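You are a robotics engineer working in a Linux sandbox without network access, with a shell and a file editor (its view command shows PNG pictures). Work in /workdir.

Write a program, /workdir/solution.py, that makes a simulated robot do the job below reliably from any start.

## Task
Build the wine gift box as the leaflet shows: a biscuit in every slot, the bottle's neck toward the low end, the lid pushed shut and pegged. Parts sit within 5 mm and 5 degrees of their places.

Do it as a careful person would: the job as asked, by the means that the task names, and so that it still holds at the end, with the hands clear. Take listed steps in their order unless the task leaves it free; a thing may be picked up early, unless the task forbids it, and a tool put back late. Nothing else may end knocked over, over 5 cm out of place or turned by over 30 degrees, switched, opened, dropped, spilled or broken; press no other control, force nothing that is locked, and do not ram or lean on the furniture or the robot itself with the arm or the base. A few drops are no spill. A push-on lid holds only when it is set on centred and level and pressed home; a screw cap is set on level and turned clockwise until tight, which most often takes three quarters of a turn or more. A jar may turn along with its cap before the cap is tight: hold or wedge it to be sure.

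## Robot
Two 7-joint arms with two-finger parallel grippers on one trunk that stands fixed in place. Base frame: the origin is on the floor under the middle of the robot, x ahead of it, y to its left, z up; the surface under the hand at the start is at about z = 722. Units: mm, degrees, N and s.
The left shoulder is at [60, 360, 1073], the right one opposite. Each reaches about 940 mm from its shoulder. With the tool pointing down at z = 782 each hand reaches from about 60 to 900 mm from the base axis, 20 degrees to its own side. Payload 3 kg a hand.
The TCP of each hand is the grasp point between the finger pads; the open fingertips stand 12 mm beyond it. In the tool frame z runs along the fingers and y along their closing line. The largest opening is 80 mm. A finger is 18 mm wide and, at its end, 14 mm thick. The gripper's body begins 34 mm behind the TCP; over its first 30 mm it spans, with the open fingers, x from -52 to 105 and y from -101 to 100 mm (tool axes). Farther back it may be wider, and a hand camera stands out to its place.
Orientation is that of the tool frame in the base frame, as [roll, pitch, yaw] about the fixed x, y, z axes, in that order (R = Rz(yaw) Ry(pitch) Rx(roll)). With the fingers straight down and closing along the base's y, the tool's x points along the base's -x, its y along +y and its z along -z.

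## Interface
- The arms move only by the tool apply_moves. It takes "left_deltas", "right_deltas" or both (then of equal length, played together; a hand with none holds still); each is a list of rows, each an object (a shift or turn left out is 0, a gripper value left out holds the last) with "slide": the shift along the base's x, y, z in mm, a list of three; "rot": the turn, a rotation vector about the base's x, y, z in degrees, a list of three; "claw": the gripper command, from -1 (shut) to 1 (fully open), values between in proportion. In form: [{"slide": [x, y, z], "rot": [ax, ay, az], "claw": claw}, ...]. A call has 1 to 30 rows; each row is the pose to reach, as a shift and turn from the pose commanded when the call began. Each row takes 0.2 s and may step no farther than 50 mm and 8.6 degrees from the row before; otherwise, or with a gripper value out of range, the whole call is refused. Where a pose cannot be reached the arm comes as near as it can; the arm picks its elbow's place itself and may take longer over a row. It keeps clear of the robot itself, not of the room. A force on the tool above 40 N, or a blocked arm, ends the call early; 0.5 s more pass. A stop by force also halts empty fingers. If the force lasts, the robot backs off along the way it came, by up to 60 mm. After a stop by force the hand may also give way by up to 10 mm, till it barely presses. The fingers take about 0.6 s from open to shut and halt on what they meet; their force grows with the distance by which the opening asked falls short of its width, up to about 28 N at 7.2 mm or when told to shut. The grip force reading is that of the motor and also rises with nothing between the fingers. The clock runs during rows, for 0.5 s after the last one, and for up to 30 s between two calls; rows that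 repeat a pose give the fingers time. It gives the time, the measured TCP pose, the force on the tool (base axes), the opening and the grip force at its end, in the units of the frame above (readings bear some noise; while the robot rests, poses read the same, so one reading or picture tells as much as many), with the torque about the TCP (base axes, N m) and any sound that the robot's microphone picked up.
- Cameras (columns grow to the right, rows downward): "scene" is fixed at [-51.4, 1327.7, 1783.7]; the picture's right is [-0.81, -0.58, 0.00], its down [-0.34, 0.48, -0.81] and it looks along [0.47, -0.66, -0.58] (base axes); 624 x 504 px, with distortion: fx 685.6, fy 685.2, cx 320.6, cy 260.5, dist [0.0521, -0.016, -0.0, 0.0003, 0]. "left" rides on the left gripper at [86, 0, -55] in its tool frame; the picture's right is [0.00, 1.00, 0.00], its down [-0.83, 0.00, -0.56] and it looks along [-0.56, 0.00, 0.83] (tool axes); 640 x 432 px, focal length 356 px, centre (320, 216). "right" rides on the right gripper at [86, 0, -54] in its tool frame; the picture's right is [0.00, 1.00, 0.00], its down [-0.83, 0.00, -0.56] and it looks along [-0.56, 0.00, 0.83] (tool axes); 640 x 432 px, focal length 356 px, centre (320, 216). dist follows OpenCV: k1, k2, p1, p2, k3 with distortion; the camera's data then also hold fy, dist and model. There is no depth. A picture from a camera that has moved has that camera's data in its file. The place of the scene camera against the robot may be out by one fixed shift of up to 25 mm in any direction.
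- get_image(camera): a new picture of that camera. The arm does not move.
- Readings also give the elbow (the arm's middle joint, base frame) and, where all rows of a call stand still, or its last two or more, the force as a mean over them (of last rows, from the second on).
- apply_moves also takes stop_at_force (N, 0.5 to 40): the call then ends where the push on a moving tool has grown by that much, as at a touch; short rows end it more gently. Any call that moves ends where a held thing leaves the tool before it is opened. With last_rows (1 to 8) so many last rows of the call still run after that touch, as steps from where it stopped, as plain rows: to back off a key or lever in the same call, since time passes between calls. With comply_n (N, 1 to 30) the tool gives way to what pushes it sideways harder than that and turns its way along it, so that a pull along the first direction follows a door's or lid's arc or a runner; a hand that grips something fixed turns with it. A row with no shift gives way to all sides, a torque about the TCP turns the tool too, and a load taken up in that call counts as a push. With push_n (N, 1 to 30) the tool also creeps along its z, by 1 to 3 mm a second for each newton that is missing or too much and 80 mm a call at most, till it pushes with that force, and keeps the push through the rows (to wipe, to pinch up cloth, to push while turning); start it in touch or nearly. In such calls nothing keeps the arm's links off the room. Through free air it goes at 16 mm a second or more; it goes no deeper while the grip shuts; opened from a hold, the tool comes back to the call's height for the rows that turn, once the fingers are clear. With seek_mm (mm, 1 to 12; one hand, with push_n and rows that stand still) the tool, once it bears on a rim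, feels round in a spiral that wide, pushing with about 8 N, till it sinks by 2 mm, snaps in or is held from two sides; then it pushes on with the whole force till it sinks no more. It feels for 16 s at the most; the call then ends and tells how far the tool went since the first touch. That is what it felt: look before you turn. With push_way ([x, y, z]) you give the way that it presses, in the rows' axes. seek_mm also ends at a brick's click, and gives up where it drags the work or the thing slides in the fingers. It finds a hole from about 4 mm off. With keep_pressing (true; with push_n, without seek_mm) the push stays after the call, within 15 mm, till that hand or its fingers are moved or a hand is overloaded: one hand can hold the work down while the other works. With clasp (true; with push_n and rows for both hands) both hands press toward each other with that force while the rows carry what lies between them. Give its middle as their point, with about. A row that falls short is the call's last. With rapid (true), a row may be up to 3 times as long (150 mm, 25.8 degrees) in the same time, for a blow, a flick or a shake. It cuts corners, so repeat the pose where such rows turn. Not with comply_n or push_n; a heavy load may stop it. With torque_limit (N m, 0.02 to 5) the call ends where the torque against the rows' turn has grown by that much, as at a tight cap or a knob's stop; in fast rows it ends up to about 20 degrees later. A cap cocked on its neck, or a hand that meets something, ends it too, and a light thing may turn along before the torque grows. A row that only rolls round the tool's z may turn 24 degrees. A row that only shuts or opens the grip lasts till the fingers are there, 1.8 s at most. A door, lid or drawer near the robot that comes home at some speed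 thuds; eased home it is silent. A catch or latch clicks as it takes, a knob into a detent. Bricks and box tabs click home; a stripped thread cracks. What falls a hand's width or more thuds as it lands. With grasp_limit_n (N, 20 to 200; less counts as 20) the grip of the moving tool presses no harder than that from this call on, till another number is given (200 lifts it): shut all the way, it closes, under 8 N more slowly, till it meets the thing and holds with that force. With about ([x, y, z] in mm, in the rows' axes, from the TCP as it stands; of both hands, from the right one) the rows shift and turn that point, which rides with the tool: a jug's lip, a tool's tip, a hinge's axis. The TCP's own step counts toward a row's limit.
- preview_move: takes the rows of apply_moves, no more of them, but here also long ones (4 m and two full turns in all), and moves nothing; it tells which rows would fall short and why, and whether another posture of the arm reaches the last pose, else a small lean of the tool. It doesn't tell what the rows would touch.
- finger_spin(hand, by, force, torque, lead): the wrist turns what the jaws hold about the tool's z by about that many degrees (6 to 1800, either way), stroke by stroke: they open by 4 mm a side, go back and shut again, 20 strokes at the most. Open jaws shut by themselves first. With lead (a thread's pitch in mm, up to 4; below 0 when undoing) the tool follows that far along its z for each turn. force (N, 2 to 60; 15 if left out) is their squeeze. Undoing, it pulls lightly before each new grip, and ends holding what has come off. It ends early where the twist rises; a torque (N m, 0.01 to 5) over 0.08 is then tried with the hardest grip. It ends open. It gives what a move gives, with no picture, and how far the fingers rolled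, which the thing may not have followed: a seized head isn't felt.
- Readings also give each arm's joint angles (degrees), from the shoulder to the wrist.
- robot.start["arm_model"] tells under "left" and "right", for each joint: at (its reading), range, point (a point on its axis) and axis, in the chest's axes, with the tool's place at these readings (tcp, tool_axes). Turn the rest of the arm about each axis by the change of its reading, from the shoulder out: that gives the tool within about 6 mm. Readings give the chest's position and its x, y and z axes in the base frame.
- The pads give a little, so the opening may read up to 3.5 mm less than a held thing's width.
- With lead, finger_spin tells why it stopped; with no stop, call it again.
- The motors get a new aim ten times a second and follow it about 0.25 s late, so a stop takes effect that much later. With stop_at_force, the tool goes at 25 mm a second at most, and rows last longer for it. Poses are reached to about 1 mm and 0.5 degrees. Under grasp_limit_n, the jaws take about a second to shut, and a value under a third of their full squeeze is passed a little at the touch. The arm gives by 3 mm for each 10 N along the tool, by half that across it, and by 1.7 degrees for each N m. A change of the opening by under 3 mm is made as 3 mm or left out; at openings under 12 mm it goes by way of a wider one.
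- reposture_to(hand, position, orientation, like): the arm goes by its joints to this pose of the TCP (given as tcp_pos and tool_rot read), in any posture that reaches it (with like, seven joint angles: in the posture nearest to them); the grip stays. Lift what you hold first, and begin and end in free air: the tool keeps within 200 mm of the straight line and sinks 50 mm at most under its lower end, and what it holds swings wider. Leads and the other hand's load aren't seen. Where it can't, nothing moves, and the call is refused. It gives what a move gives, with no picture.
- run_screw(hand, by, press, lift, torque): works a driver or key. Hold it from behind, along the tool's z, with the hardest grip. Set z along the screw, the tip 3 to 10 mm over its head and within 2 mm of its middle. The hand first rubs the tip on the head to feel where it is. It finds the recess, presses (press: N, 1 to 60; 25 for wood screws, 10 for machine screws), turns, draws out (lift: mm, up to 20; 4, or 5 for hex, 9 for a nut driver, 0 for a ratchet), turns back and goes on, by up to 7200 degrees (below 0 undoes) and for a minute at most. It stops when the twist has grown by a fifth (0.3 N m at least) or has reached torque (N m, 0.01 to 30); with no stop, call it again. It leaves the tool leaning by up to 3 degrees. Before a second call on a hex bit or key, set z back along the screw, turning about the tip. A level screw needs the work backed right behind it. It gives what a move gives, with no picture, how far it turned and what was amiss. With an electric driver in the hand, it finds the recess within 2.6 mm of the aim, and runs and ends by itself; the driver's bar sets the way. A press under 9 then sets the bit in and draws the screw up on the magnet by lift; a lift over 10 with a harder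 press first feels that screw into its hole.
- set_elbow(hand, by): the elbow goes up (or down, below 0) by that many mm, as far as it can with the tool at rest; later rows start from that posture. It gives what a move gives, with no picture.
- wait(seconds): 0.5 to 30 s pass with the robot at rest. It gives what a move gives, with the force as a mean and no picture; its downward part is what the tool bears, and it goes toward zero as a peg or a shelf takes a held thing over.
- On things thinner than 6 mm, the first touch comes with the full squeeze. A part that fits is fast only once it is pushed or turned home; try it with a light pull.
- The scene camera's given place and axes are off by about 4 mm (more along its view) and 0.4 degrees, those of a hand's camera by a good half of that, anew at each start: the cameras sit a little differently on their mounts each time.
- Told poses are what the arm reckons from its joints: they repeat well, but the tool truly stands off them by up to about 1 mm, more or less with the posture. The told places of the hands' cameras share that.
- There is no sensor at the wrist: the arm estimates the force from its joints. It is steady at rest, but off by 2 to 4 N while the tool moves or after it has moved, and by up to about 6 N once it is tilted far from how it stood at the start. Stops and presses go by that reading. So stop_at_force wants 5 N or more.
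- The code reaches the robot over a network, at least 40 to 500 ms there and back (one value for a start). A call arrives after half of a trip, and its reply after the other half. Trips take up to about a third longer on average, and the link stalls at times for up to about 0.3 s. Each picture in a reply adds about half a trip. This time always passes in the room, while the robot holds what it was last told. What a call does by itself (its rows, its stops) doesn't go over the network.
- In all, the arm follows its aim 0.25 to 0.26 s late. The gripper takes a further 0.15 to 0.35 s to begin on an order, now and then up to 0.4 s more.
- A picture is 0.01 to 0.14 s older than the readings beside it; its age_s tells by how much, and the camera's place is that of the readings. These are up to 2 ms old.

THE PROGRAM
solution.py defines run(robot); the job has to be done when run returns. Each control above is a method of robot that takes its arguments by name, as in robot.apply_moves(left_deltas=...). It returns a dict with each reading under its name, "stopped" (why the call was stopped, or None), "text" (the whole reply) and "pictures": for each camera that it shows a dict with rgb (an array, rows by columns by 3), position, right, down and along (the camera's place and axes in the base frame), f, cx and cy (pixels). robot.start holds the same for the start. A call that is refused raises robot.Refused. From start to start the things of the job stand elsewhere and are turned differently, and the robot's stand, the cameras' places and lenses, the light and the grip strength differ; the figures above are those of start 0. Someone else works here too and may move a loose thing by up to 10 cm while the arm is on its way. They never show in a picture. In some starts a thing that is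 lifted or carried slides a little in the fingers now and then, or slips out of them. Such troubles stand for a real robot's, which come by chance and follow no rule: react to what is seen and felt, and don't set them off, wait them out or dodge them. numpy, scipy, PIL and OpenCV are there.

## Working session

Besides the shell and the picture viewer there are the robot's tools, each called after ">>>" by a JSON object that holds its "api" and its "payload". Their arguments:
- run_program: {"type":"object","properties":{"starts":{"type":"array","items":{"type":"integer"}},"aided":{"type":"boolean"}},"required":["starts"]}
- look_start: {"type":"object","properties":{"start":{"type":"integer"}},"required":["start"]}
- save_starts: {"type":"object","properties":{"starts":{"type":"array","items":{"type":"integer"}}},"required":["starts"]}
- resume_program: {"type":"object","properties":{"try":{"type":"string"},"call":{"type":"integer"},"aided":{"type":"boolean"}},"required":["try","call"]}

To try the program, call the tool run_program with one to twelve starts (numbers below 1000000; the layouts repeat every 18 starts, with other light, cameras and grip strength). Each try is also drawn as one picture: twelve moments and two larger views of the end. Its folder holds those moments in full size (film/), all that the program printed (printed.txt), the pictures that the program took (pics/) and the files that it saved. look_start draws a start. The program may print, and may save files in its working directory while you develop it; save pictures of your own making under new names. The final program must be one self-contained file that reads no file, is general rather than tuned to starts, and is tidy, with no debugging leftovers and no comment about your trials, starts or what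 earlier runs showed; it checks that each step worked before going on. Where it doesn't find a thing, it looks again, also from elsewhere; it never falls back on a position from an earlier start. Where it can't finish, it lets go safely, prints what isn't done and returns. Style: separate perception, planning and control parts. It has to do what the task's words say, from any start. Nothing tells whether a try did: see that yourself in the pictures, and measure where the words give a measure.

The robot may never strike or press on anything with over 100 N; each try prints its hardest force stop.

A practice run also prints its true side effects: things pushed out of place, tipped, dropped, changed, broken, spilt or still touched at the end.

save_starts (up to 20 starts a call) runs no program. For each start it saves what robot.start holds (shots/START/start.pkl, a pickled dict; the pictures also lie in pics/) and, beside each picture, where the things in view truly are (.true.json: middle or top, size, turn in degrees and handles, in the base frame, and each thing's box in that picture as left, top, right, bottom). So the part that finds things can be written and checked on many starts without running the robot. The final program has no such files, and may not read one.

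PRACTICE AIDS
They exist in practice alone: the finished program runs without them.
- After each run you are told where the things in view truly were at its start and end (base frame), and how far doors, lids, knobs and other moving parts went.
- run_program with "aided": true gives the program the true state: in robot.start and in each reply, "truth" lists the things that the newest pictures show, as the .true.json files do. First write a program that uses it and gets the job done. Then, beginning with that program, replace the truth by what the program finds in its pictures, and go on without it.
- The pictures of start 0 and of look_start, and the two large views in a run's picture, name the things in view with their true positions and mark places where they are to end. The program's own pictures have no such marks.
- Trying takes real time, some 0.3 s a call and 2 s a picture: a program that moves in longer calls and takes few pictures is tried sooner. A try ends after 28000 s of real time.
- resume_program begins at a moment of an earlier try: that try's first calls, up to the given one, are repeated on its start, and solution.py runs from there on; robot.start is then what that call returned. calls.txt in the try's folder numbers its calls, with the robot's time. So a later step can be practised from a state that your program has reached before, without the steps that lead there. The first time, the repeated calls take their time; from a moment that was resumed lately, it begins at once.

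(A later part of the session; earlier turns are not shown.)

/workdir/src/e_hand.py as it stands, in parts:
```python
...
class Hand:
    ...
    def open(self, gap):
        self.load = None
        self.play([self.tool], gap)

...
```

```bash
cd /workdir; cat src/g_job.py
```

```text
# ======================================================================================
# Control: the job
# ======================================================================================

HOVER, PAST_GATE = 5.0, 5.0
DODGES = [(0, 0), *((0.27 * np.sqrt(k) * np.cos(2.4 * k), 0.27 * np.sqrt(k) * np.sin(2.4 * k)) for k in range(24))]


class Job(Arms):
    def choose_grip(self, hand, part, where):
        """The best grip that is clear and in reach both here and at the part's place."""
        kit = self.kit
        for grip, turn in islice(kit.grips(hand.name, part, where, kit.bodies(part)), 40):
            taking, leaving = part.frame @ grip, kit.target(part, where, where.release) @ pose(yaw=turn) @ grip
            above = [moved(frame, 100 * Z) for frame in (taking, leaving)]
            if hand.reaches([*crossing(hand.tool, above[0])[1:], taking, *crossing(*above), leaving]):
                return grip, turn
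        raise Trouble(f"no way to take the {part.name}")

    def line_up(self, hand, part, grip):
        """Measures a part from just above its grip; returns whether it is there."""
        for _ in range(3):
            guess = part.frame
            self.travel(hand, moved(guess @ grip, 35 * Z), gap=part.opening)
            view = self.look(hand)
            hand.mount = view.mount = centred_on_fingers(view, hand.gap)
            if not self.refit(part, [view], (5, 5, 1.5, 0, 0, 0 if part is self.kit.peg else 3)):
                return False
            if norm(offset(guess, part.frame)) < 3.5:
                break
        return True

    def grasp(self, hand, part, grip):
        """Shuts the fingers on a part and lifts it; returns whether they hold it."""
        goal = part.frame @ grip
        hand.move(moved(goal, 16 * Z), speed=80)
        if hand.feel(-16 * Z, 25, 12) < 2 and hand.close_on(part):
            part.seated = False
            hand.move(moved(hand.tool, 25 * Z), speed=50)
            return True
        hand.open(part.opening)
        hand.move(moved(goal, 40 * Z), speed=60)
        return False

    def pick(self, hand, part, where):
        """Takes a part up; returns the turn with which it is to go into its place."""
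        for _ in range(5):
            grip, turn = self.choose_grip(hand, part, where)
            log("grip", part.name, v6(part.frame @ grip @ DOWN), turn)  #D
            if not self.line_up(hand, part, grip):
                self.find(part)
            elif self.grasp(hand, part, grip):
                return turn
        raise Trouble(f"the {part.name} could not be taken")

    def post_watch(self, target):
        """Points the right camera at the face of a part that the left hand holds over its place."""
        self.sight = None
        across = heading(self.left.tool @ DOWN)
        bearing = min((wrapped(across + turn) for turn in (-90, 90)), key=lambda angle: abs(angle - 55))
        bearing += np.clip(55 - bearing, -12, 55)
        return any(self.face(self.right, target, bearing + turn, 24, distance)
                   for distance in (290, 340) for turn in (0, -15))

    def see_base(self, base, watched):
        """Measures what a part is put on; returns the pictures, the right camera's last."""
        views = [self.look(self.left)]
        seen = self.refit(base, views, (5, 5, 1.5, 0, 0, 2))
        if watched:
            view = self.look(self.right)
            if self.sight is not None:
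                view.mount = inv(view.tool) @ base.frame @ self.sight
            if (self.sight is not None and self.register(view, base, 1.2)) or self.register(view, base, 3.5):
                self.sight = inv(base.frame) @ view.camera
                return [*views, view]
        if not seen:
            raise Trouble(f"the {base.name} is not where it was")
        return views

    def watch(self, part, where, watched):
        """Measures the part in the left hand against its place."""
        kit, hand = self.kit, self.left
        views = self.see_base(where.base, watched)
        if part in (*kit.ends, *kit.yokes):
            self.see_sides(views)
        self.see_load(hand, views)
        fit = fit_shape(views[1:], part.shape, part.frame, (1.5, 1, 1.5, 0, 0, 0), kit.bodies(part), inv(hand.hold))
        if fit.good(0.6):
            aside = offset(hand.tool, fit.frame @ inv(hand.hold))[1]
            log("   aside", round(aside, 2), fit.doubt[1].round(2))  #D
            kit.relocate(where.base, moved(where.base.frame, -aside * hand.tool[:3, 1]))

    def see_load(self, hand, views):
        """Measures how the part sits in the fingers, between whose pads it may slide and turn."""
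        part, others = hand.load, self.kit.bodies(hand.load)
        spread = (4, 0, 4, 0, 4, 0) if len(views) > 1 else (1.5, 0, 1, 0, 0.5, 0)
        fit = fit_shape(views, part.shape, part.frame, spread, others, inv(hand.hold))
        if len(views) > 1 and not fit.good(0.7):
            guesses = [hand.tool @ pose(pitch=pitch) @ hand.hold for pitch in (0, -8, 8, -16, 16)]
            wide = best_fit(views, part.shape, guesses, (12, 0, 12, 0, 5, 0), others, inv(hand.hold))
            fit = wide if wide.matched > 1.15 * fit.matched else fit
        log("   held", offset(hand.tool, fit.frame @ inv(hand.hold)), fit.doubt, f"{fit.matched:.0f}/{fit.visible}"); truth(part.name.split()[-1])  #D
        if fit.good(0.4):
            part.frame, hand.hold = fit.frame, inv(hand.tool) @ fit.frame

    def see_sides(self, views):
        for side in self.kit.sides:
            self.refit(side, views, (3, 1, 0.5, 1.5, 0.2, 0.5))

    def insert(self, part, where, turn):
        """Carries the part in the left hand to its place and lowers it in, past each rim or slot."""
        kit, hand = self.kit, self.left

        def tool_at(rise, dodge=(0, 0)):
            return kit.target(part, where, rise) @ pose(*dodge, yaw=turn) @ inv(hand.hold)

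        def lower(rise, speed):
            return hand.feel(Z * (tool_at(rise)[2, 3] - hand.tool[2, 3]), speed, 8)

        self.travel(hand, tool_at(max(where.gates, default=0) + HOVER + 10))
        watched = where.watched and self.post_watch(kit.target(part, where, where.gates[0] / 2 + 10)[:3, 3])
        for gate in where.gates:
            for dodge in DODGES:
                for _ in range(3):
                    self.watch(part, where, watched)
                    goal = tool_at(gate + HOVER, dodge)
                    miss = difference(hand.tool, goal)
                    log("   miss", miss)  #D
                    hand.move(at_height(goal, max(goal[2, 3], hand.tool[2, 3])), speed=30, rest=1)
                    if miss[2] < -1.5:
                        lower(gate + HOVER, 25)
                    if norm(miss) < 3:
                        break
                through = lower(gate - PAST_GATE, 12) < 2.5
                at = offset(kit.target(part, where, gate), hand.measured @ hand.hold @ pose(yaw=-turn))  #D
                if through and watched:
                    self.watch(part, where, watched)
                    log("   height", kit.height(part, where) - gate)  #D
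                    through = kit.height(part, where) < gate - 2
                log("   attempt", part.name.replace(" ", "_"), gate, int(through), *at.round(2))  #D
                if through:
                    break
                hand.move(at_height(hand.tool, tool_at(gate + HOVER + 3)[2, 3]), speed=30, rest=1)
            else:
                raise Trouble(f"the {part.name} does not go in")
        short = lower(where.release or (-1.5 if where.gates else -3), 15)
        log("   short", short)  #D
        hand.open(part.letting_go)
        part.frame = kit.target(part, where) @ pose(yaw=turn)
        hand.move(moved(hand.tool, (50 + where.release) * Z), speed=70, gap=None, rest=2)
        return watched

    def sits_well(self, part, where, watched):
        """Looks whether a part that was let go is in its place."""
        views = self.see_base(where.base, watched) if where.gates else [self.look(self.left)]
        self.retire(self.right)
        goal = part.alike(self.kit.target(part, where), part.frame)
        spread, others = np.array([4, 3, 4, 2, 2, 2 * (part is not self.kit.peg)]), self.kit.bodies(part)
        near, far = (fit_shape(views, part.shape, goal, share * spread, others) for share in (0.4, 1.5))
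        fit = far if far.matched > 1.1 * near.matched + 2 else near
        show("seated " + part.name, fit, goal); truth(part.name.split()[-1])  #D
        error = offset(goal, fit.frame)
        part.frame = goal @ pose(error[0]) if part in self.kit.sides and fit.good() else goal
        return fit.good(0.4, 6) and norm(error[:3]) < 4 and norm(error[3:]) < 3.5

    def put(self, part, where):
        for _ in range(5):
            resting = part.frame
            try:
                watched = self.insert(part, where, self.pick(self.left, part, where))
            except Dropped as trouble:
                say(trouble)
                part.frame = resting
                self.left.move(moved(self.left.tool, 30 * Z), speed=60)
                self.retire(self.right)
                continue
            if not self.sits_well(part, where, watched):
                say("   not seated", part.name)  #D
            part.seated = where is part.seat
            return
        raise Trouble(f"the {part.name} could not be put in its place")

    def clear_the_way(self):
        """Puts the peg in its holder if it hinders, and sets the near side down where it leaves room for the hand."""
        kit = self.kit
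        if kit.peg_in_the_way():
            self.put(kit.peg, kit.peg_holder)
        self.put(kit.sides[1], kit.parking[0])

    def pull_bottom(self):
        """Draws the loose bottom near with the open fingers behind its far edge."""
        kit, hand = self.kit, self.left
        for _ in range(3):
            if norm(kit.pull()) < 3:
                return
            hook = tool_pose(-12, 76, 3, 90, -15)
            self.travel(hand, moved(kit.bottom.frame @ hook, 40 * Z), gap=80)
            self.refit(kit.bottom, [self.look(hand)], (5, 5, 1.5, 0, 0, 2))
            pull = kit.pull()
            hand.move(moved(kit.bottom.frame @ hook, 15 * Z), speed=80)
            hand.feel(-15 * Z, 25, 12)
            hand.feel(pull + 6.5 * unit(pull), 20, 15)
            hand.move(moved(hand.tool, -5 * unit(pull)), moved(hand.tool, 50 * Z - 5 * unit(pull)), speed=80)
            kit.relocate(kit.bottom, moved(kit.bottom.frame, pull))
            self.face(hand, kit.bottom.frame[:3, 3], 0, 60, 200)
            if not self.refit(kit.bottom, [self.look(hand)], (10, 10, 1.5, 0, 0, 4)):
                self.find(kit.bottom)

    def see_lid(self):
        """Measures the lid against the box from two sides; returns how far it is from shut, in the box's axes."""
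        kit, hand, lid = self.kit, self.left, self.kit.lid
        along, views = heading(kit.bottom.frame), []
        for x, y, z, yaw, lean in ((55, 0, 140, 0, -10), (90, -50, 140, 90, -10))[::1 if self.odd else -1]:
            self.travel(hand, kit.bottom.frame @ tool_pose(x, y, z, yaw, lean), gap=80)
            view = self.look(hand)
            if not views:
                self.refit(kit.bottom, [view], (5, 5, 1.5, 0, 0, 2))
            views += [view] * self.register(view, kit.bottom, 3)
        self.odd = not self.odd
        self.see_sides(views)
        fit = fit_shape(views, LID, lid.frame, (5, 5, 5, 1, 1.5, 1.5), kit.bodies(lid), pose(-135, 0, 6))
        show("lid", fit, lid.frame); truth("lid")  #D
        if not fit.good():
            raise Trouble("the lid is not seen")
        lid.frame = fit.frame
        log("   lid in box", offset(kit.target(lid, lid.seat), lid.frame))  #D
        return offset(kit.target(lid, lid.seat), lid.frame)

    def start_lid(self):
        """Takes the lid with the right hand and feeds it into the grooves from the low end."""
        kit, hand, lid = self.kit, self.right, self.kit.lid
        self.odd = True
        entry = 143 + 135 - lid.seat.frame[0, 3]
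        self.retire(self.left)
        self.pick(hand, lid, Place(kit.bottom, lid.seat.frame @ pose(entry)))

        def tool_at(depth, dodge=(0, 0)):
            far, near = kit.walls(143, GROOVE_Z[0])
            return kit.target(lid, lid.seat) @ pose(entry - depth, (far[1] + near[1]) / 2 + dodge[0], 0.6 + dodge[1]) @ inv(hand.hold)

        self.travel(hand, tool_at(-14))
        for dodge in DODGES:
            for _ in range(3):
                self.see_lid()
                hand.hold = inv(hand.tool) @ lid.frame
                miss = difference(hand.tool, tool_at(-5, dodge))
                log("   miss", miss)  #D
                hand.move(tool_at(-5, dodge), speed=20, rest=1)
                if norm(miss) < 2.5:
                    break
            short = hand.feel(-12 * kit.bottom.frame[:3, 0], 10, 7)
            depth = entry - self.see_lid()[0]
            log("   short", short, "depth", depth)  #D
            if short < 2.5 and depth > 5:
                break
            hand.move(tool_at(-7), speed=20, rest=1)
        else:
            raise Trouble("the lid does not go into its grooves")
        self.retire(self.left)
        hand.feel(-(118 - depth) * kit.bottom.frame[:3, 0], 25, 10)
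        hand.open(lid.opening)
        hand.move(moved(hand.tool, 50 * Z), speed=70)
        self.retire(hand)

    def shut_lid(self):
        kit, hand, lid = self.kit, self.left, self.kit.lid
        for _ in range(4):
            out = self.see_lid()[0]
            if abs(out) < 1:
                lid.seated = True
                return
            for lean in (0, 12, 25):
                goal = levelled(lid.frame) @ leaned(tool_pose(22, 0, 21, 180), lean)
                if hand.reaches([*self.path(hand, hand.tool, goal)]):
                    break
            self.travel(hand, moved(goal, 20 * Z), gap=lid.opening)
            hand.feel(-20 * Z, 25, 12)
            if hand.close_on(lid):
                log("   short", hand.feel(-out * kit.bottom.frame[:3, 0], 25, 12))
            hand.open(lid.opening)
            hand.move(moved(hand.tool, 40 * Z), speed=70)
        raise Trouble("the lid does not shut")

    def steps(self):
        kit = self.kit
        return [("survey", self.survey), ("clear", self.clear_the_way), ("pull", self.pull_bottom),
                *[(part.name, lambda part=part: self.put(part, part.seat)) for part in kit.order[:-2]],
                ("start_lid", self.start_lid), ("shut_lid", self.shut_lid), ("peg", lambda: self.put(kit.peg, kit.peg.seat)),
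                ("end", lambda: self.retire(self.left))]


def run(robot):
    job = Job(robot)
    steps = job.steps()
    if RESUME:
        restore(job, RESUME["state"]); job.odd = True; steps = steps[[s[0].replace(" ", "_") for s in steps].index(RESUME["label"]) + 1:]
    try:
        for label, step in steps:
            step()
            checkpoint(job, label.replace(" ", "_"))
            if label.replace(" ", "_") == STOP: break
    except Trouble as trouble:
        say("trouble:", trouble)
```

```bash
cd /workdir; cat dev/debug.py dev/build.py dev/vis.py dev/l.sh dev/s.sh dev/st.py dev/att.py; cat dev/tr.py dev/v.py dev/ov.py; ls runs/019_start0 | head; ls start0 start0/pics
```

```text
# ---- development harness
import pickle as _pk, time as _time, os as _os
np.set_printoptions(suppress=True, precision=2, linewidth=220)
_S = dict(calls=0, shots=[], quiet=False, t0=_time.time(), checks=[])
def v6(T): return np.r_[T[:3, 3], Rotation.from_matrix(T[:3, :3]).as_euler('xyz', degrees=True)]
def log(*a):
    with open('log.txt', 'a') as f: print(*a, file=f)
def say(*a):
    log('>>', *a); print(*a)
def trace(h, rows, options):
    r = h.reading; n = h.name; last = rows[-1]
    extra = {k: v for k, v in r.items() if 'sound' in k or 'since' in k}
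    log(f"#{_S['calls']} t{r['time']} {n[0]} n{len(rows)}", np.array(last.get('slide', [])), np.array(last.get('rot', [])), rows[0].get('claw', ''), options or '', '->', np.array(r[n + '_tcp_pos']), 'lag', difference(h.tool, h.measured)[:3].round(1), np.array(r[n + '_tool_rot']),
        'F', np.array(r[n + '_wrist_force']), 'T', np.array(r[n + '_torque']), 'gap', r[n + '_finger_gap'], r[n + '_finger_force'], 'q4,7', r[n + '_joint angles'][3], r[n + '_joint angles'][6], r['stopped'] or '', extra or '')
    if r['stopped'] or 'seek_mm' in options: log('   TEXT', ' | '.join(l for l in r['text'].splitlines() if not l.startswith(('left_', 'right_', 'chest', 'time'))))
def keep(arms, h, picture):
    log(f"#{_S['calls']} picture {len(_S['shots'])}", h.name)
    _S['shots'].append(dict(picture=picture, tool=h.tool, mount=h.mount, gap=h.gap, hands=[(x.gap,x.tool) for x in (arms.left,arms.right)], frames={p.name:p.frame for p in arms.kit.parts}, hand=h.name, call=_S['calls'], truth=_S.get('truth')))
def truth(*names):
    T = [t for t in _S.get('truth') or [] if any(n in t['name'] or (n.isdigit() and 'biscuit' in t['name']) for n in names)]
    if T: log('   truth', *[(*[int(c) for c in t['centre']], int(t['yaw']), t['tilt']) for t in T])
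def show(what, fit, ref=None):
    log('   fit', what, v6(fit.frame) if ref is None else offset(ref, fit.frame), 'doubt', fit.doubt, f'{fit.matched:.0f}/{fit.visible}')
class _Counted:
    def __init__(s, robot): s._r = robot
    def __getattr__(s, k):
        v = getattr(s._r, k)
        if k in ('start', 'Refused') or not callable(v): return v
        def call(*a, **kw):
            _S['calls'] += 1
            r = v(*a, **kw)
            if k == 'preview_move' and 'short' in r['text']: log('   preview', r['text'][:130])
            if k == 'get_image': _S['truth'] = r.get('truth')
            return r
        return call
def checkpoint(job, label):
    _S['checks'].append(dict(label=label, call=_S['calls'], state=job_state(job)))
    _pk.dump(_S['checks'], open('checks.pkl', 'wb')); log(f"== {label} at call {_S['calls']} t={job.left.reading['time']} real {_time.time() - _S['t0']:.0f}")
def job_state(job):
    return dict(mounts={h.name: h.mount.tolist() for h in (job.left, job.right)}, parts={p.name: (None if p.frame is None else p.frame.tolist(), p.seated) for p in job.kit.parts})
def restore(job, state):
    for h in (job.left, job.right): h.mount = np.array(state['mounts'][h.name])
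    for p in job.kit.parts:
        if p.name in state['parts']:
            f, p.seated = state['parts'][p.name]; p.frame = None if f is None else np.array(f)
def dev_run(robot, body):
    if RESUME:
        _S['calls'] = RESUME['call']
        r = robot.wait(seconds=0.5); st = dict(r); st['arm_model'] = RESUME['arm_model']
        st['pictures'] = {n: dict(position=[0, 0, 0], right=[1, 0, 0], down=[0, 1, 0], along=[0, 0, 1]) for n in ('left', 'right')}
        _S['calls'] += 1
    c = _Counted(robot)
    if RESUME: c.start = st
    try: body(c)
    except Exception:
        import traceback; say(traceback.format_exc()[-900:])
    finally:
        _pk.dump(_S['shots'], open('shots.pkl', 'wb')); print('real', round(_time.time() - _S['t0']), 'calls', _S['calls'], 'pictures', len(_S['shots']))
"""build.py [final] | build.py [resume RUN LABEL] [stop LABEL] [extra FILE]"""
import sys,glob,re,pickle
a=sys.argv[1:]
src=''.join(open(f).read() for f in sorted(glob.glob('/workdir/src/*.py')))
if 'final' in a:
    src=''.join(l for l in src.splitlines(True) if not l.rstrip().endswith('#D'))
else:
    res=None
    if 'resume' in a:
        run,label=a[a.index('resume')+1:][:2]; d=glob.glob(f'/workdir/runs/{run}*')[0]
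        res=[c for c in pickle.load(open(d+'/checks.pkl','rb')) if c['label']==label][0]; res['arm_model']=None; print('resume',d.split('/')[-1],'call',res['call'])
    src+='\n'+open('/workdir/dev/debug.py').read()+f"\nRESUME={res!r}\nSTOP={(a[a.index('stop')+1] if 'stop' in a else None)!r}\n"
    src+="_run=run\n"
    if 'extra' in a: src+=open(a[a.index('extra')+1]).read()
    src+="def run(robot): dev_run(robot,_run)\n"
open('/workdir/solution.py','w').write(src); compile(src,'solution.py','exec'); print(len(src.splitlines()),'lines')
import sys,pickle,glob,time
for f in sorted(glob.glob('/workdir/src/[abc]_*.py')): exec(compile(open(f).read(),f,'exec'))
np.set_printoptions(suppress=True,precision=2,linewidth=200)
NOM=np.eye(4); _a=np.radians(55.8); NOM[:3,:3]=np.array([[0,1,0],[-np.sin(_a),0,-np.cos(_a)],[-np.cos(_a),0,np.sin(_a)]]).T; NOM[:3,3]=86,0,-54.5
def toolof(r,h): return pose(*r[h+'_tcp_pos'],*r[h+'_tool_rot'])
def oldviews(path,hand='left'):
    out=[]
    for s in pickle.load(open(path,'rb')):
        if hand not in s['pictures']: continue
        p=s['pictures'][hand]
        if 'read' in s: T=toolof(s['read'],hand); out.append(View(p,T,inv(T)@camera_pose(p),s['read'][hand+'_finger_gap']))
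        else: out.append(View(p,camera_pose(p)@inv(NOM),NOM,80))
    return out
def draw(view,items,sc=2,others=()):
    im=cv2.resize(view.rgb.astype(np.uint8),None,fx=sc,fy=sc,interpolation=cv2.INTER_CUBIC)
    for i,(sh,fr) in enumerate(items):
        p=Probe(view,sh,fr,[x for j,x in enumerate(items) if j!=i]+list(others),np.zeros(6))
        if not p.count: continue
        m,s=p.nearest(2.0)
        for uv,n,mm,ss in zip(p.pixels,p.normals,m,s):
            c=(0,255,0) if ss>.25 and abs(mm)<1 else (255,255,0) if ss>.25 else (255,0,0)
            t=np.array([-n[1],n[0]]); a=((uv+.5)*sc-.5-3*t)*16; b=((uv+.5)*sc-.5+3*t)*16
            cv2.line(im,tuple(int(x) for x in a),tuple(int(x) for x in b),c,1,cv2.LINE_AA,4)
    return im
def save(ims,path='/tmp/m.png',cols=2):
    while len(ims)%cols: ims=ims+[ims[0]*0]
    cv2.imwrite(path,np.vstack([np.hstack(ims[i:i+cols]) for i in range(0,len(ims),cols)])[...,::-1])
def v6(T): return np.r_[T[:3,3],Rotation.from_matrix(T[:3,:3]).as_euler('xyz',degrees=True)]
KIT=dict(board=(BOARD,pose(725,190,734)),bottom=(BOTTOM,pose(800,190,752,yaw=-90)),s1=(SIDE,pose(725,385.5,734)),s2=(SIDE,pose(725,440.5,734)),tall=(TALL_END,pose(650,498,734)),low=(LOW_END,pose(800,498,734)),by=(BODY_YOKE,pose(650,555,734)),ny=(NECK_YOKE,pose(800,555,734)),bottle=(BOTTLE,pose(725,-25,769)),lid=(LID,pose(725,-145,748)),**{'b%d'%k:(BISCUIT,pose(675,135+34*k,749)) for k in range(6)})
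def rest(n): return [v for k,v in KIT.items() if k!=n]
def views(run):
    S=pickle.load(open(glob.glob(f'/workdir/runs/{run}*/shots.pkl' if '_' not in run else f'/workdir/runs/{run}/shots.pkl')[0],'rb'))
    return [View(s['picture'],s['tool'],s['mount'],[(hand_shape(g,2),t) for g,t in s.get('hands',[(s['gap'],s['tool'])])]) for s in S],S
def checks(run): return {c['label']:c for c in pickle.load(open(glob.glob(f'/workdir/runs/{run}*/checks.pkl' if '_' not in run else f'/workdir/runs/{run}/checks.pkl')[0],'rb'))}
def log(*a): print(*a)
#!/bin/bash
# l.sh RUN [from-pattern] : compact log
f=$(ls -d /workdir/runs/$1*/ | head -1)log.txt
sed -e 's/stopped in row \([0-9]*\).*as was asked.*/STOP\1/' -e 's/T \[[^]]*\] //' -e "s/{'stop_at_force': \([0-9]*\)}/saf\1/" -e 's/\[0\. 0\. 0\.\]//' -e 's/  */ /g' $f | grep -v -e TEXT | cut -c1-${2:-200}
#!/bin/bash
# s.sh RUN FROM [TO] : very compact log between labels
bash /workdir/dev/l.sh $1 400 | sed -n "/== $2/,/== ${3:-zzz}/p" | grep -v -e '^ truth (7[0-9][0-9], 19[0-9], 743' -e picture -e '^ preview' -e fingers | sed -e 's/ doubt \[[^]]*\]//' -e 's/ q4,7.*\(STOP.*\)/ \1/' -e 's/ q4,7 [-0-9. ]*//' -e 's/ t[0-9.]* / /' -e 's/ lag \[[^]]*\]//' -e 's/\(\.[0-9][0-9]\)[0-9]*/\1/g' -e 's/\[ /[/g' -e 's/-*0\. /0 /g' | cut -c1-${4:-150}
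"""st.py RUN... : true poses (box frame) of the parts at the checkpoints"""
import sys,pickle,glob,numpy as np
def states(d):
    S=pickle.load(open(d+'/shots.pkl','rb')); C=pickle.load(open(d+'/checks.pkl','rb')); last={}
    out=[]; j=0
    for c in C:
        while j<len(S) and S[j]['call']<=c['call']:
            for t in S[j]['truth'] or []:
                n=t['name'].replace('box ','').replace('walnut ','').split()[-2:]; n=n[1] if n[1] in('side','bottom','bottle','lid','peg','biscuit','board') else n[0]
                if n=='side': n='far' if t['centre'][0]>790 else 'near'
                if n not in('biscuit','board') and 0<t['centre'][1]<340 and t['centre'][0]>700: last[n]=(*[int(v) for v in t['centre']],t['tilt'])
            j+=1
        out.append((c['label'],dict(last)))
    return out
for r in sys.argv[1:]:
  for d in sorted(glob.glob(f'/workdir/runs/{r}*')):
    print(d.split('/')[-1]); prev={}
    for lab,st in states(d):
        ch={k:v for k,v in st.items() if prev.get(k)!=v}; prev=st
        if ch and 'bisc' not in lab and lab not in('survey','clear'): print('  ',lab,' '.join(f"{k}:{v[0]},{v[1]},{v[2]}"+(f"/{v[3]}" if v[3] else '') for k,v in ch.items()))
"""att.py RUNPREFIX... : scatter of attempts"""
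import sys,glob,numpy as np,cv2
rows={}
for pre in sys.argv[1:]:
  for f in sorted(glob.glob(f'/workdir/runs/{pre}*/log.txt')):
    for l in open(f):
        if l.startswith('   attempt'):
            w=l.split(); k=w[1].split('_')[-1] if 'side' in w[1] or 'end' in w[1] else w[1].split('_')[0]
            rows.setdefault(f"{k}@{float(w[2]):.0f}",[]).append((int(f.split('start')[1].split('/')[0]),*map(float,w[3:])))
tiles=[]
for k,r in rows.items():
    r=np.array(r); print(k,len(r),'through',int(r[:,1].sum()),'mean ok',r[r[:,1]==1,2:].mean(0).round(2),'sd',r[r[:,1]==1,2:].std(0).round(2))
    if r[:,1].mean()>.9: continue
    for a,b,n in ((2,3,'x,y'),(3,7,'y,yaw')):
        im=np.full((400,400,3),255,np.uint8)
        for g in range(0,401,100): cv2.line(im,(g,0),(g,400),(200,200,200)); cv2.line(im,(0,g),(400,g),(200,200,200))
        for q in r: cv2.putText(im,str(int(q[0])%100),(int(196+100*q[a]),int(204-100*q[b])),0,.42,(0,150,0) if q[1] else (0,0,255),2 if q[1] else 1)
        cv2.putText(im,k+' '+n,(5,15),0,.5,(0,0,0)); tiles.append(im)
while len(tiles)%4: tiles.append(np.zeros((400,400,3),np.uint8))
cv2.imwrite('/tmp/m.png',np.vstack([np.hstack(tiles[i:i+4]) for i in range(0,len(tiles),4)]))
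"""tr.py RUN [name-part] : when each thing's true pose changed"""
import sys,pickle,glob,numpy as np
S=pickle.load(open(glob.glob(f'/workdir/runs/{sys.argv[1]}*/shots.pkl')[0],'rb')); last={}
for i,s in enumerate(S):
    seen={}
    for t in s['truth'] or []:
        k=t.get('id',t['name'])
        if len(sys.argv)>2 and not any(a in t['name'] for a in sys.argv[2:]): continue
        seen.setdefault(t['name'],[]).append((*[int(c) for c in t['centre']],int(t['yaw']),t['tilt']))
    for n,vs in seen.items():
        for v in vs:
            if not any(np.abs(np.subtract(v,u)).max()<=1.5 for u in last.get(n,[])):
                print(i,'#%d'%s['call'],n,v); last.setdefault(n,[]).append(v)
exec(open('/workdir/dev/vis.py').read())
S=pickle.load(open(glob.glob(f'/workdir/runs/{sys.argv[1]}*/shots.pkl')[0],'rb'))
ims=[]
for i in map(int,sys.argv[2:]):
    im=S[i]['picture']['rgb'].copy(); cv2.putText(im,f"{i} #{S[i]['call']}",(4,14),0,.5,(0,255,0)); ims.append(im)
save(ims,cols=3 if len(ims)>4 else 2 if len(ims)>1 else 1)
"""ov.py RUN idx... : pictures with the believed frames of the NEXT shot overlaid"""
exec(open('/workdir/dev/vis.py').read()); exec(open('/workdir/src/d_plan.py').read())
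V,S=views(sys.argv[1]); K=Kit(); ims=[]
for i in map(int,sys.argv[2:]):
    fr=S[i]['frames']
    ims.append(draw(V[i],[(p.shape,fr[p.name]) for p in K.parts if fr[p.name] is not None],sc=1.5))
save(ims,cols=2 if len(ims)>1 else 1)
calls.txt
checks.pkl
film
film.png
log.txt
pics
printed.txt
shots.pkl
solution.py
start0:
pics

start0/pics:
000_left.json
000_left.png
000_right.json
000_right.png
000_scene.json
000_scene.png
```

View /workdir/start0/pics/000_scene.png

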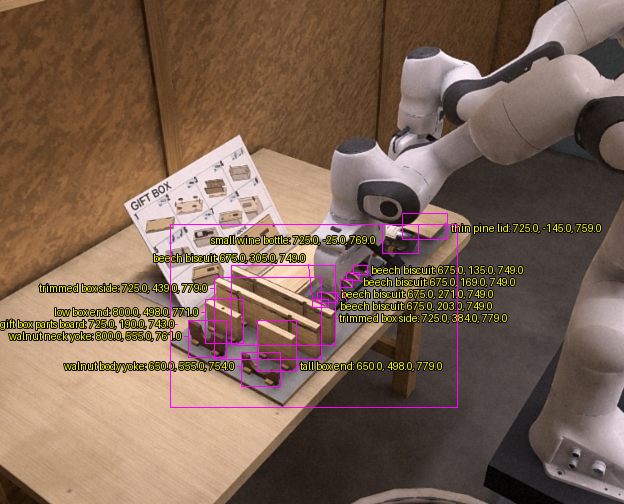

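```bash
cd /workdir; python3 dev/v.py 019_start0 0 1 2 5 ; cp /tmp/m.png /tmp/m1.png; ls runs/019_start0/film; grep -c picture runs/019_start0/log.txt; grep "^==" runs/019_start0/log.txt
```

```text
00_0s.png
01_45s.png
02_76s.png
03_116s.png
04_166s.png
05_209s.png
06_292s.png
07_368s.png
08_510s.png
09_700s.png
10_779s.png
11_901s.png
190
== survey at call 46 t=75.8 real 113
== clear at call 59 t=109.3 real 133
== pull at call 68 t=125.2 real 143
== biscuit_1 at call 87 t=151.7 real 163
== biscuit_2 at call 106 t=178.3 real 184
== biscuit_3 at call 125 t=204.6 real 204
== biscuit_4 at call 144 t=232.8 real 225
== biscuit_5 at call 163 t=260.1 real 244
== biscuit_6 at call 182 t=286.7 real 264
== far_side at call 227 t=342.6 real 324
== near_side at call 263 t=395.6 real 376
== tall_end at call 300 t=452.3 real 446
== low_end at call 337 t=505.9 real 523
== body_yoke at call 407 t=597.4 real 654
== neck_yoke at call 444 t=654.7 real 714
== bottle at call 471 t=702.2 real 763
== start_lid at call 501 t=765.4 real 844
== shut_lid at call 531 t=846.0 real 900
== peg at call 571 t=892.4 real 950
== end at call 572 t=901.1 real 952
```

View /tmp/m1.png

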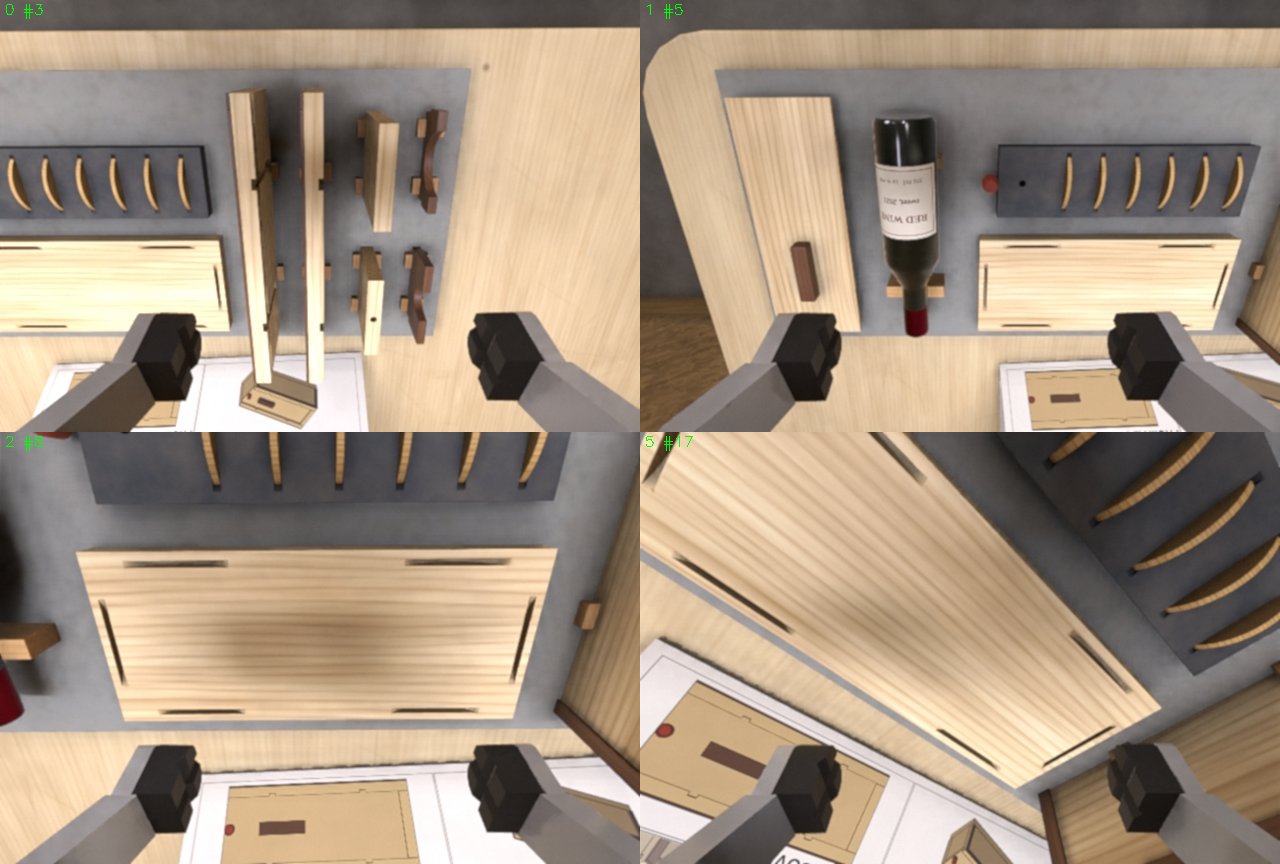

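View /workdir/runs/019_start0/film.png

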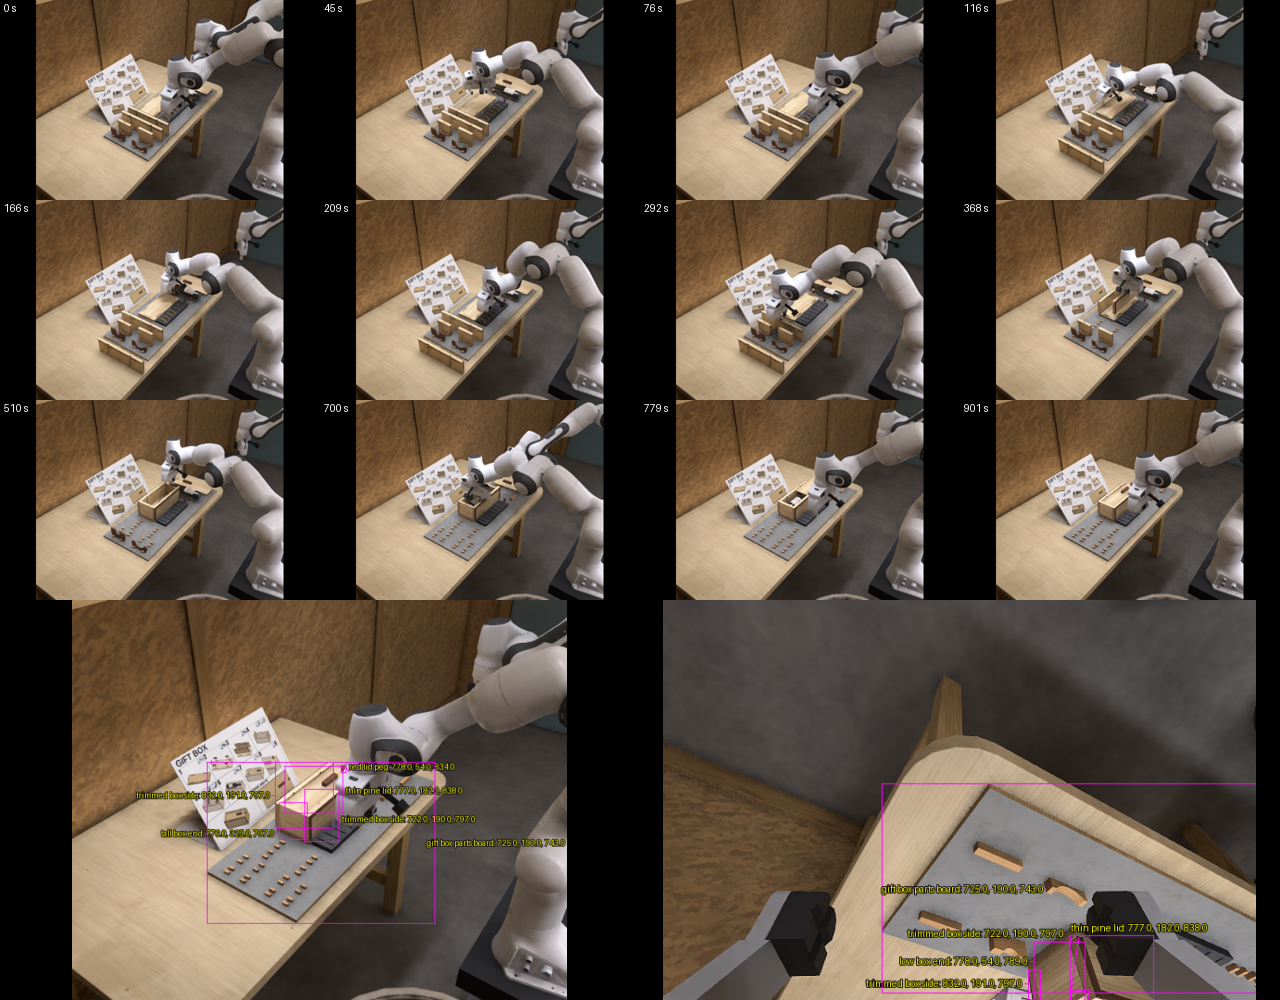

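```bash
cd /workdir; python3 - <<'E'
import pickle,glob
S=pickle.load(open('runs/019_start0/shots.pkl','rb'))
print({k:v for k,v in S[20]['picture'].items() if k!='rgb'})
E
grep -rn "get_image" old dev/*.py | head -5; sed -n 1,8p runs/019_start0/calls.txt | cut -c1-200; bash dev/s.sh 019_start17 body_yoke neck_yoke 170 | head -30; bash dev/s.sh 019_start8 biscuit_5 biscuit_6 170 | head -16
```

```text
{'position': array([829.1, 208.1, 809.2]), 'right': array([0.9998, 0.019 , 0.0022]), 'down': array([ 0.0078, -0.5123,  0.8588]), 'along': array([ 0.0174, -0.8586, -0.5123]), 'f': 356.5, 'cx': 320.0, 'cy': 216.0, 'age_s': 0.039}
old/src_ctx2/e_hand.py:103:        picture = self.robot.get_image(camera=self.name)["pictures"][self.name]
dev/debug.py:33:            if k == 'get_image': _S['truth'] = r.get('truth')
dev/lib0.py:52:        r=s.r.get_image(camera=cam or s.n); r['read']=s.last; SHOTS.append(r)
1 3.3 s apply_moves
2 5.8 s apply_moves
3 6.0 s get_image
4 9.9 s apply_moves
5 10.1 s get_image
6 21.9 s preview_move
7 24.9 s apply_moves
8 25.0 s get_image
== body_yoke at call 470 t=673.6 real 741
grip neck yoke [769.24 554.97 791.43 0 0 0.4 ] 0
#472 l n14 [25.18 293.77 -53.31] [0.07 -3.15 -1.74] -0.42 -> [769.1 555.6 826.2] [-180 0 -179.4] F [2.2 -0.5 0.9] gap 23.2 0.1
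 fit neck yoke [2.4 -0.44 0.7 0 0 -0.23] 34/36
 truth (776, 262, 781, 1, 6) (800, 555, 761, 0, 0)
#474 l n2 [2.4 -0.32 -18.3 ] [0 0 -0.23] -> [771.5 554.3 807.3] [-180 0 -179.9] F [1.4 0.2 0.9] gap 23.2 0.1
#475 l n6 [0 0 -16.] saf12 -> [771.2 554.6 792. ] [179.9 0 -179.9] F [2.4 0.2 3. ] gap 23.2 0.0
#476 l n1 [0 0 0.] -1.0 -> [771.2 554.6 791.9] [179.9 0 -179.9] F [2.4 0.1 3. ] gap 8.0 43.5
#477 l n2 [0 0 0.] -> [771.2 554.6 791.9] [179.9 0 -179.9] F [2.5 0.3 3. ] gap 8.0 43.7
#478 l n5 [0 0 25.] -> [771.2 554.9 817.1] [-180 0 -179.9] F [0.1 0.2 0 ] gap 8.0 44.0
#479 l n20 [-21.22 -437.57 98.63] [0 0 2.14] -> [759.1 290.9 915.4] F [1.7 -1. 0.7] gap 0.0 34.0stopped in row 13 (left hand): the held thing left the tool; the commanded
#480 l n5 [0 0 30.] -> [759. 290.6 945.3] [179.7 0.1 -178.4] F [1.4 0.2 -0.7] gap 0.0 34.1
grip neck yoke [769.24 554.97 791.43 0 0 0.4 ] 0
#482 l n13 [10.14 264.07 -118.97] [-0.3 0.09 -1.2 ] -0.42 -> [769. 555.1 826.4] [179.8 -0.1 -179.5] F [-0.1 0 1.2] gap 23.2 0.1
 fit neck yoke [-2.51 -0.81 -0.29 0 0 -0.5 ] 11/36
 truth (776, 262, 781, 1, 6) (785, 346, 761, 1, 0)
#485 l n8 [-23.11 -14.68 139.66] [-0.53 3.98 14.42] 1.0 -> [745.7 540.1 966.1] [180 -3.8 -165.4] F [1.5 0.3 -0.3] gap 80.2 0.1
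 fit find neck yoke [795.78 536.83 735.19 0 0 -88.94] 24/86
#488 l n11 [21.15 -51.93 -5.52] [3.31 -3.97 49.99] 1.0 -> [767. 488.5 960.4] [179.9 1.3 -115.2] F [1.6 -0.4 1.6] gap 80.2 0.1
 fit find neck yoke [772.39 555.84 737.2 0 0 -179.36] 39/122
#491 l n17 [-30.62 107.91 0 ] [-0.08 0.1 -100 ] 1.0 -> [736.5 596.4 960.6] [179.9 0.8 144.9] F [1.7 0.1 0.6] gap 80.2 0.0
 fit find neck yoke [786.33 598.2 735.03 0 0 0.5 ] 64/218
#494 l n10 [56.21 -29.67 11.24] [12.57 8.74 -39.77] 1.0 -> [793.3 566.7 971.5] [-180 -14.2 104.9] F [2. 0 1.3] gap 80.2 0.0
 fit find neck yoke [795.19 558.49 733.5 0 0 -179.58] 72/245
>> trouble: the neck yoke was not found
== biscuit_5 at call 163 t=257.4 real 239
grip biscuit 6 [675.44 305.37 764.27 0 0 -0.12] 0
#165 l n8 [-101.56 -19.97 -16.57] [0 0 -0.02] -0.55 -> [675.3 305.5 798.9] [180 0.2 179.7] F [-0.8 0.4 -0.3] gap 17.8 0.1
 fit biscuit 6 [-0.08 -0.12 -0.1 0 0 -0.03] 14/14
 truth (675, 305, 749, 0, 2) (777, 325, 751, 0, 4) (831, 274, 751, 90, 3) (724, 105, 751, -90, 3) (778, 54, 751, 0, 2) (831, 105, 751, 90, 2)
#167 l n2 [-0.08 -0.12 -19.1 ] [0 0 -0.03] -> [674.8 304.9 779.9] [180 0.2 179.7] F [-1. 0.4 0.8] gap 17.8 0.0
#168 l n6 [0 0 -16.] saf12 -> [675.1 305.9 763.5] [180 0.2 179.7] F [-0.8 0.2 0.5] gap 17.8 0.0
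#169 l n1 [0 0 0.] -1.0 -> [675.1 305.9 763.6] [180 0.2 179.7] F [-0.7 0 0.6] gap 3.0 41.8
#170 l n2 [0 0 0.] -> [675.1 305.8 763.6] [180 0.2 179.7] F [-0.7 0.1 0.6] gap 3.0 41.9
#171 l n5 [0 0 25.] -> [675. 305.8 788.8] [180 0.2 179.7] F [-0.1 0.7 -0.2] gap 3.0 41.8
#172 l n17 [48.83 -30.67 5.32] [0 0 90.04] -> [708.7 284.1 793.9] F [-1.3 -0.4 -0.7] gap 0.0 32.7stopped in row 11 (left hand): the held thing left the tool; the commande
#173 l n5 [0 0 30.] -> [708.5 284.6 824.1] [179.9 -0.2 -117.4] F [-0.5 0.3 0.5] gap 0.0 32.8
grip biscuit 6 [675.44 305.37 764.27 0 0 -0.12] 0
#175 l n12 [-33.26 21.27 -24.63] [-0.07 -0.29 -62.72] -0.55 -> [675.3 305.7 799.1] [180 0 179.7] F [-1.5 0.7 0 ] gap 18.1 0.0
 fit biscuit 6 [0.05 -0.24 0.03 0 0 -0.16] 13/14
 truth (697, 291, 761, 41, 5) (777, 325, 751, 0, 4) (831, 274, 751, 90, 3) (724, 105, 751, -90, 3) (778, 54, 751, 0, 2) (831, 105, 751, 90, 2)
```

```bash
cd /workdir; cat dev/ear.py | head -30; bash dev/s.sh 019_start7 low_end body_yoke 150 | grep -e attempt -e height -e held | head -50
```

```text
exec(open('/workdir/dev/vis.py').read()); exec(open('/workdir/src/d_plan.py').read())
import re
run,name=sys.argv[1:3]; V,S=views(run); L=open(glob.glob(f'/workdir/runs/{run}/log.txt')[0]).read().splitlines()
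pics=[];out=[]
for l in L:
    m=re.match(r'#\d+ picture (\d+) (\w+)',l)
    if m and m[2]=='left': pics.append(int(m[1]))
    if 'stop_at_force' in l: before=pics[-1] if pics else None
    if l.startswith('   attempt '+name) and ' 75.3 ' in l: out.append((before,l.split()[3:]))
ims=[]
for i,a in out[:int(sys.argv[3]) if len(sys.argv)>3 else 24]:
    v=V[i]; fr=S[i+2]['frames'] ; side=fr['near side']; yk=S[i]['frames'][name.replace('_',' ')]
    c=min((v.project(place(side,(x,5,90))) for x in (72,-72)),key=lambda p:abs(p[0]-320)).astype(int)
    im=cv2.resize(np.clip(255*(v.rgb[c[1]-30:c[1]+30,c[0]-32:c[0]+32]/255)**.6,0,255).astype(np.uint8),None,fx=4,fy=4,interpolation=cv2.INTER_CUBIC)
    cv2.putText(im,f"{i} {a[0]} x{a[1]} y{a[2]}",(3,14),0,.45,(0,120,0) if a[0]=='1' else (255,0,0),1); ims.append(im)
save(ims,cols=6)
 held [0.21 0 -0.73 0 0.1 0 ] [0.16 0 0.12 0 0.17 0 ] 41/51
 held [0.01 0 0.04 0 0.18 0 ] [0.16 0 0.13 0 0.17 0 ] 46/51
 held [0.12 0 -0.08 0 -0.05 0 ] [0.16 0 0.14 0 0.18 0 ] 47/54
 height -4.72
 attempt body_yoke 90.0 1 0.59 0.25 -5.51 0.0 0.28 -0.02
 held [0 0 -0.02 0 0.04 0 ] [0.16 0 0.14 0 0.18 0 ] 46/54
 held [0.43 0 0.26 0 -0.52 0 ] [0.15 0 0.13 0 0.16 0 ] 48/56
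 held [0.22 0 0 0 -3.33 0 ] [0.16 0 0.14 0 0.17 0 ] 54/63
 height 0.68
 attempt body_yoke 75.3 0 0.95 0.02 -4.2 0.0 -0.45 0.1
 held [-0.12 0 -0.52 0 0.41 0 ] [0.19 0 0.2 0 0.28 0 ] 46/56
 held [0.1 0 -0.34 0 -0.01 0 ] [0.15 0 0.14 0 0.18 0 ] 49/57
 attempt body_yoke 75.3 0 1.38 -0.01 0.46 0.0 -0.19 0.15
 held [-0.06 0 0.03 0 0.2 0 ] [0.15 0 0.14 0 0.18 0 ] 46/54
 held [-0.06 0 0 0 0.06 0 ] [0.16 0 0.15 0 0.19 0 ] 53/57
 held [0.64 0 0.28 0 -4. 0 ] [0.18 0 0.15 0 0.17 0 ] 52/58
 height 0.79
 attempt body_yoke 75.3 0 0.37 -0.25 -4.5 -0.0 -0.24 -0.15
 held [-0.42 0 -0.35 0 0.41 0 ] [0.16 0 0.14 0 0.21 0 ] 47/55
 held [0.44 0 -0.7 0 -0.17 0 ] [0.14 0 0.16 0 0.18 0 ] 51/55
 attempt body_yoke 75.3 0 0.81 -0.8 1.67 0.1 -0.39 0.12
 held [0 0 0.45 0 -0.18 0 ] [0.16 0 0.27 0 0.3 0 ] 50/55
 held [0.3 0 0.57 0 -3.26 0 ] [0.19 0 0.21 0 0.22 0 ] 54/61
 height 0.34
 attempt body_yoke 75.3 0 0.63 0.21 -3.97 0.1 -0.07 -0.12
 held [0.08 0 -0.22 0 0.67 0 ] [0.17 0 0.15 0 0.2 0 ] 47/54
 held [0.09 0 -0.87 0 -0.86 0 ] [0.16 0 0.22 0 0.26 0 ] 50/56
 held [-0.3 0 0.07 0 -1.42 0 ] [0.17 0 0.22 0 0.23 0 ] 45/58
 height -3.29
 attempt body_yoke 75.3 1 -0.22 -0.48 -5.82 0.1 0.18 -0.16
```

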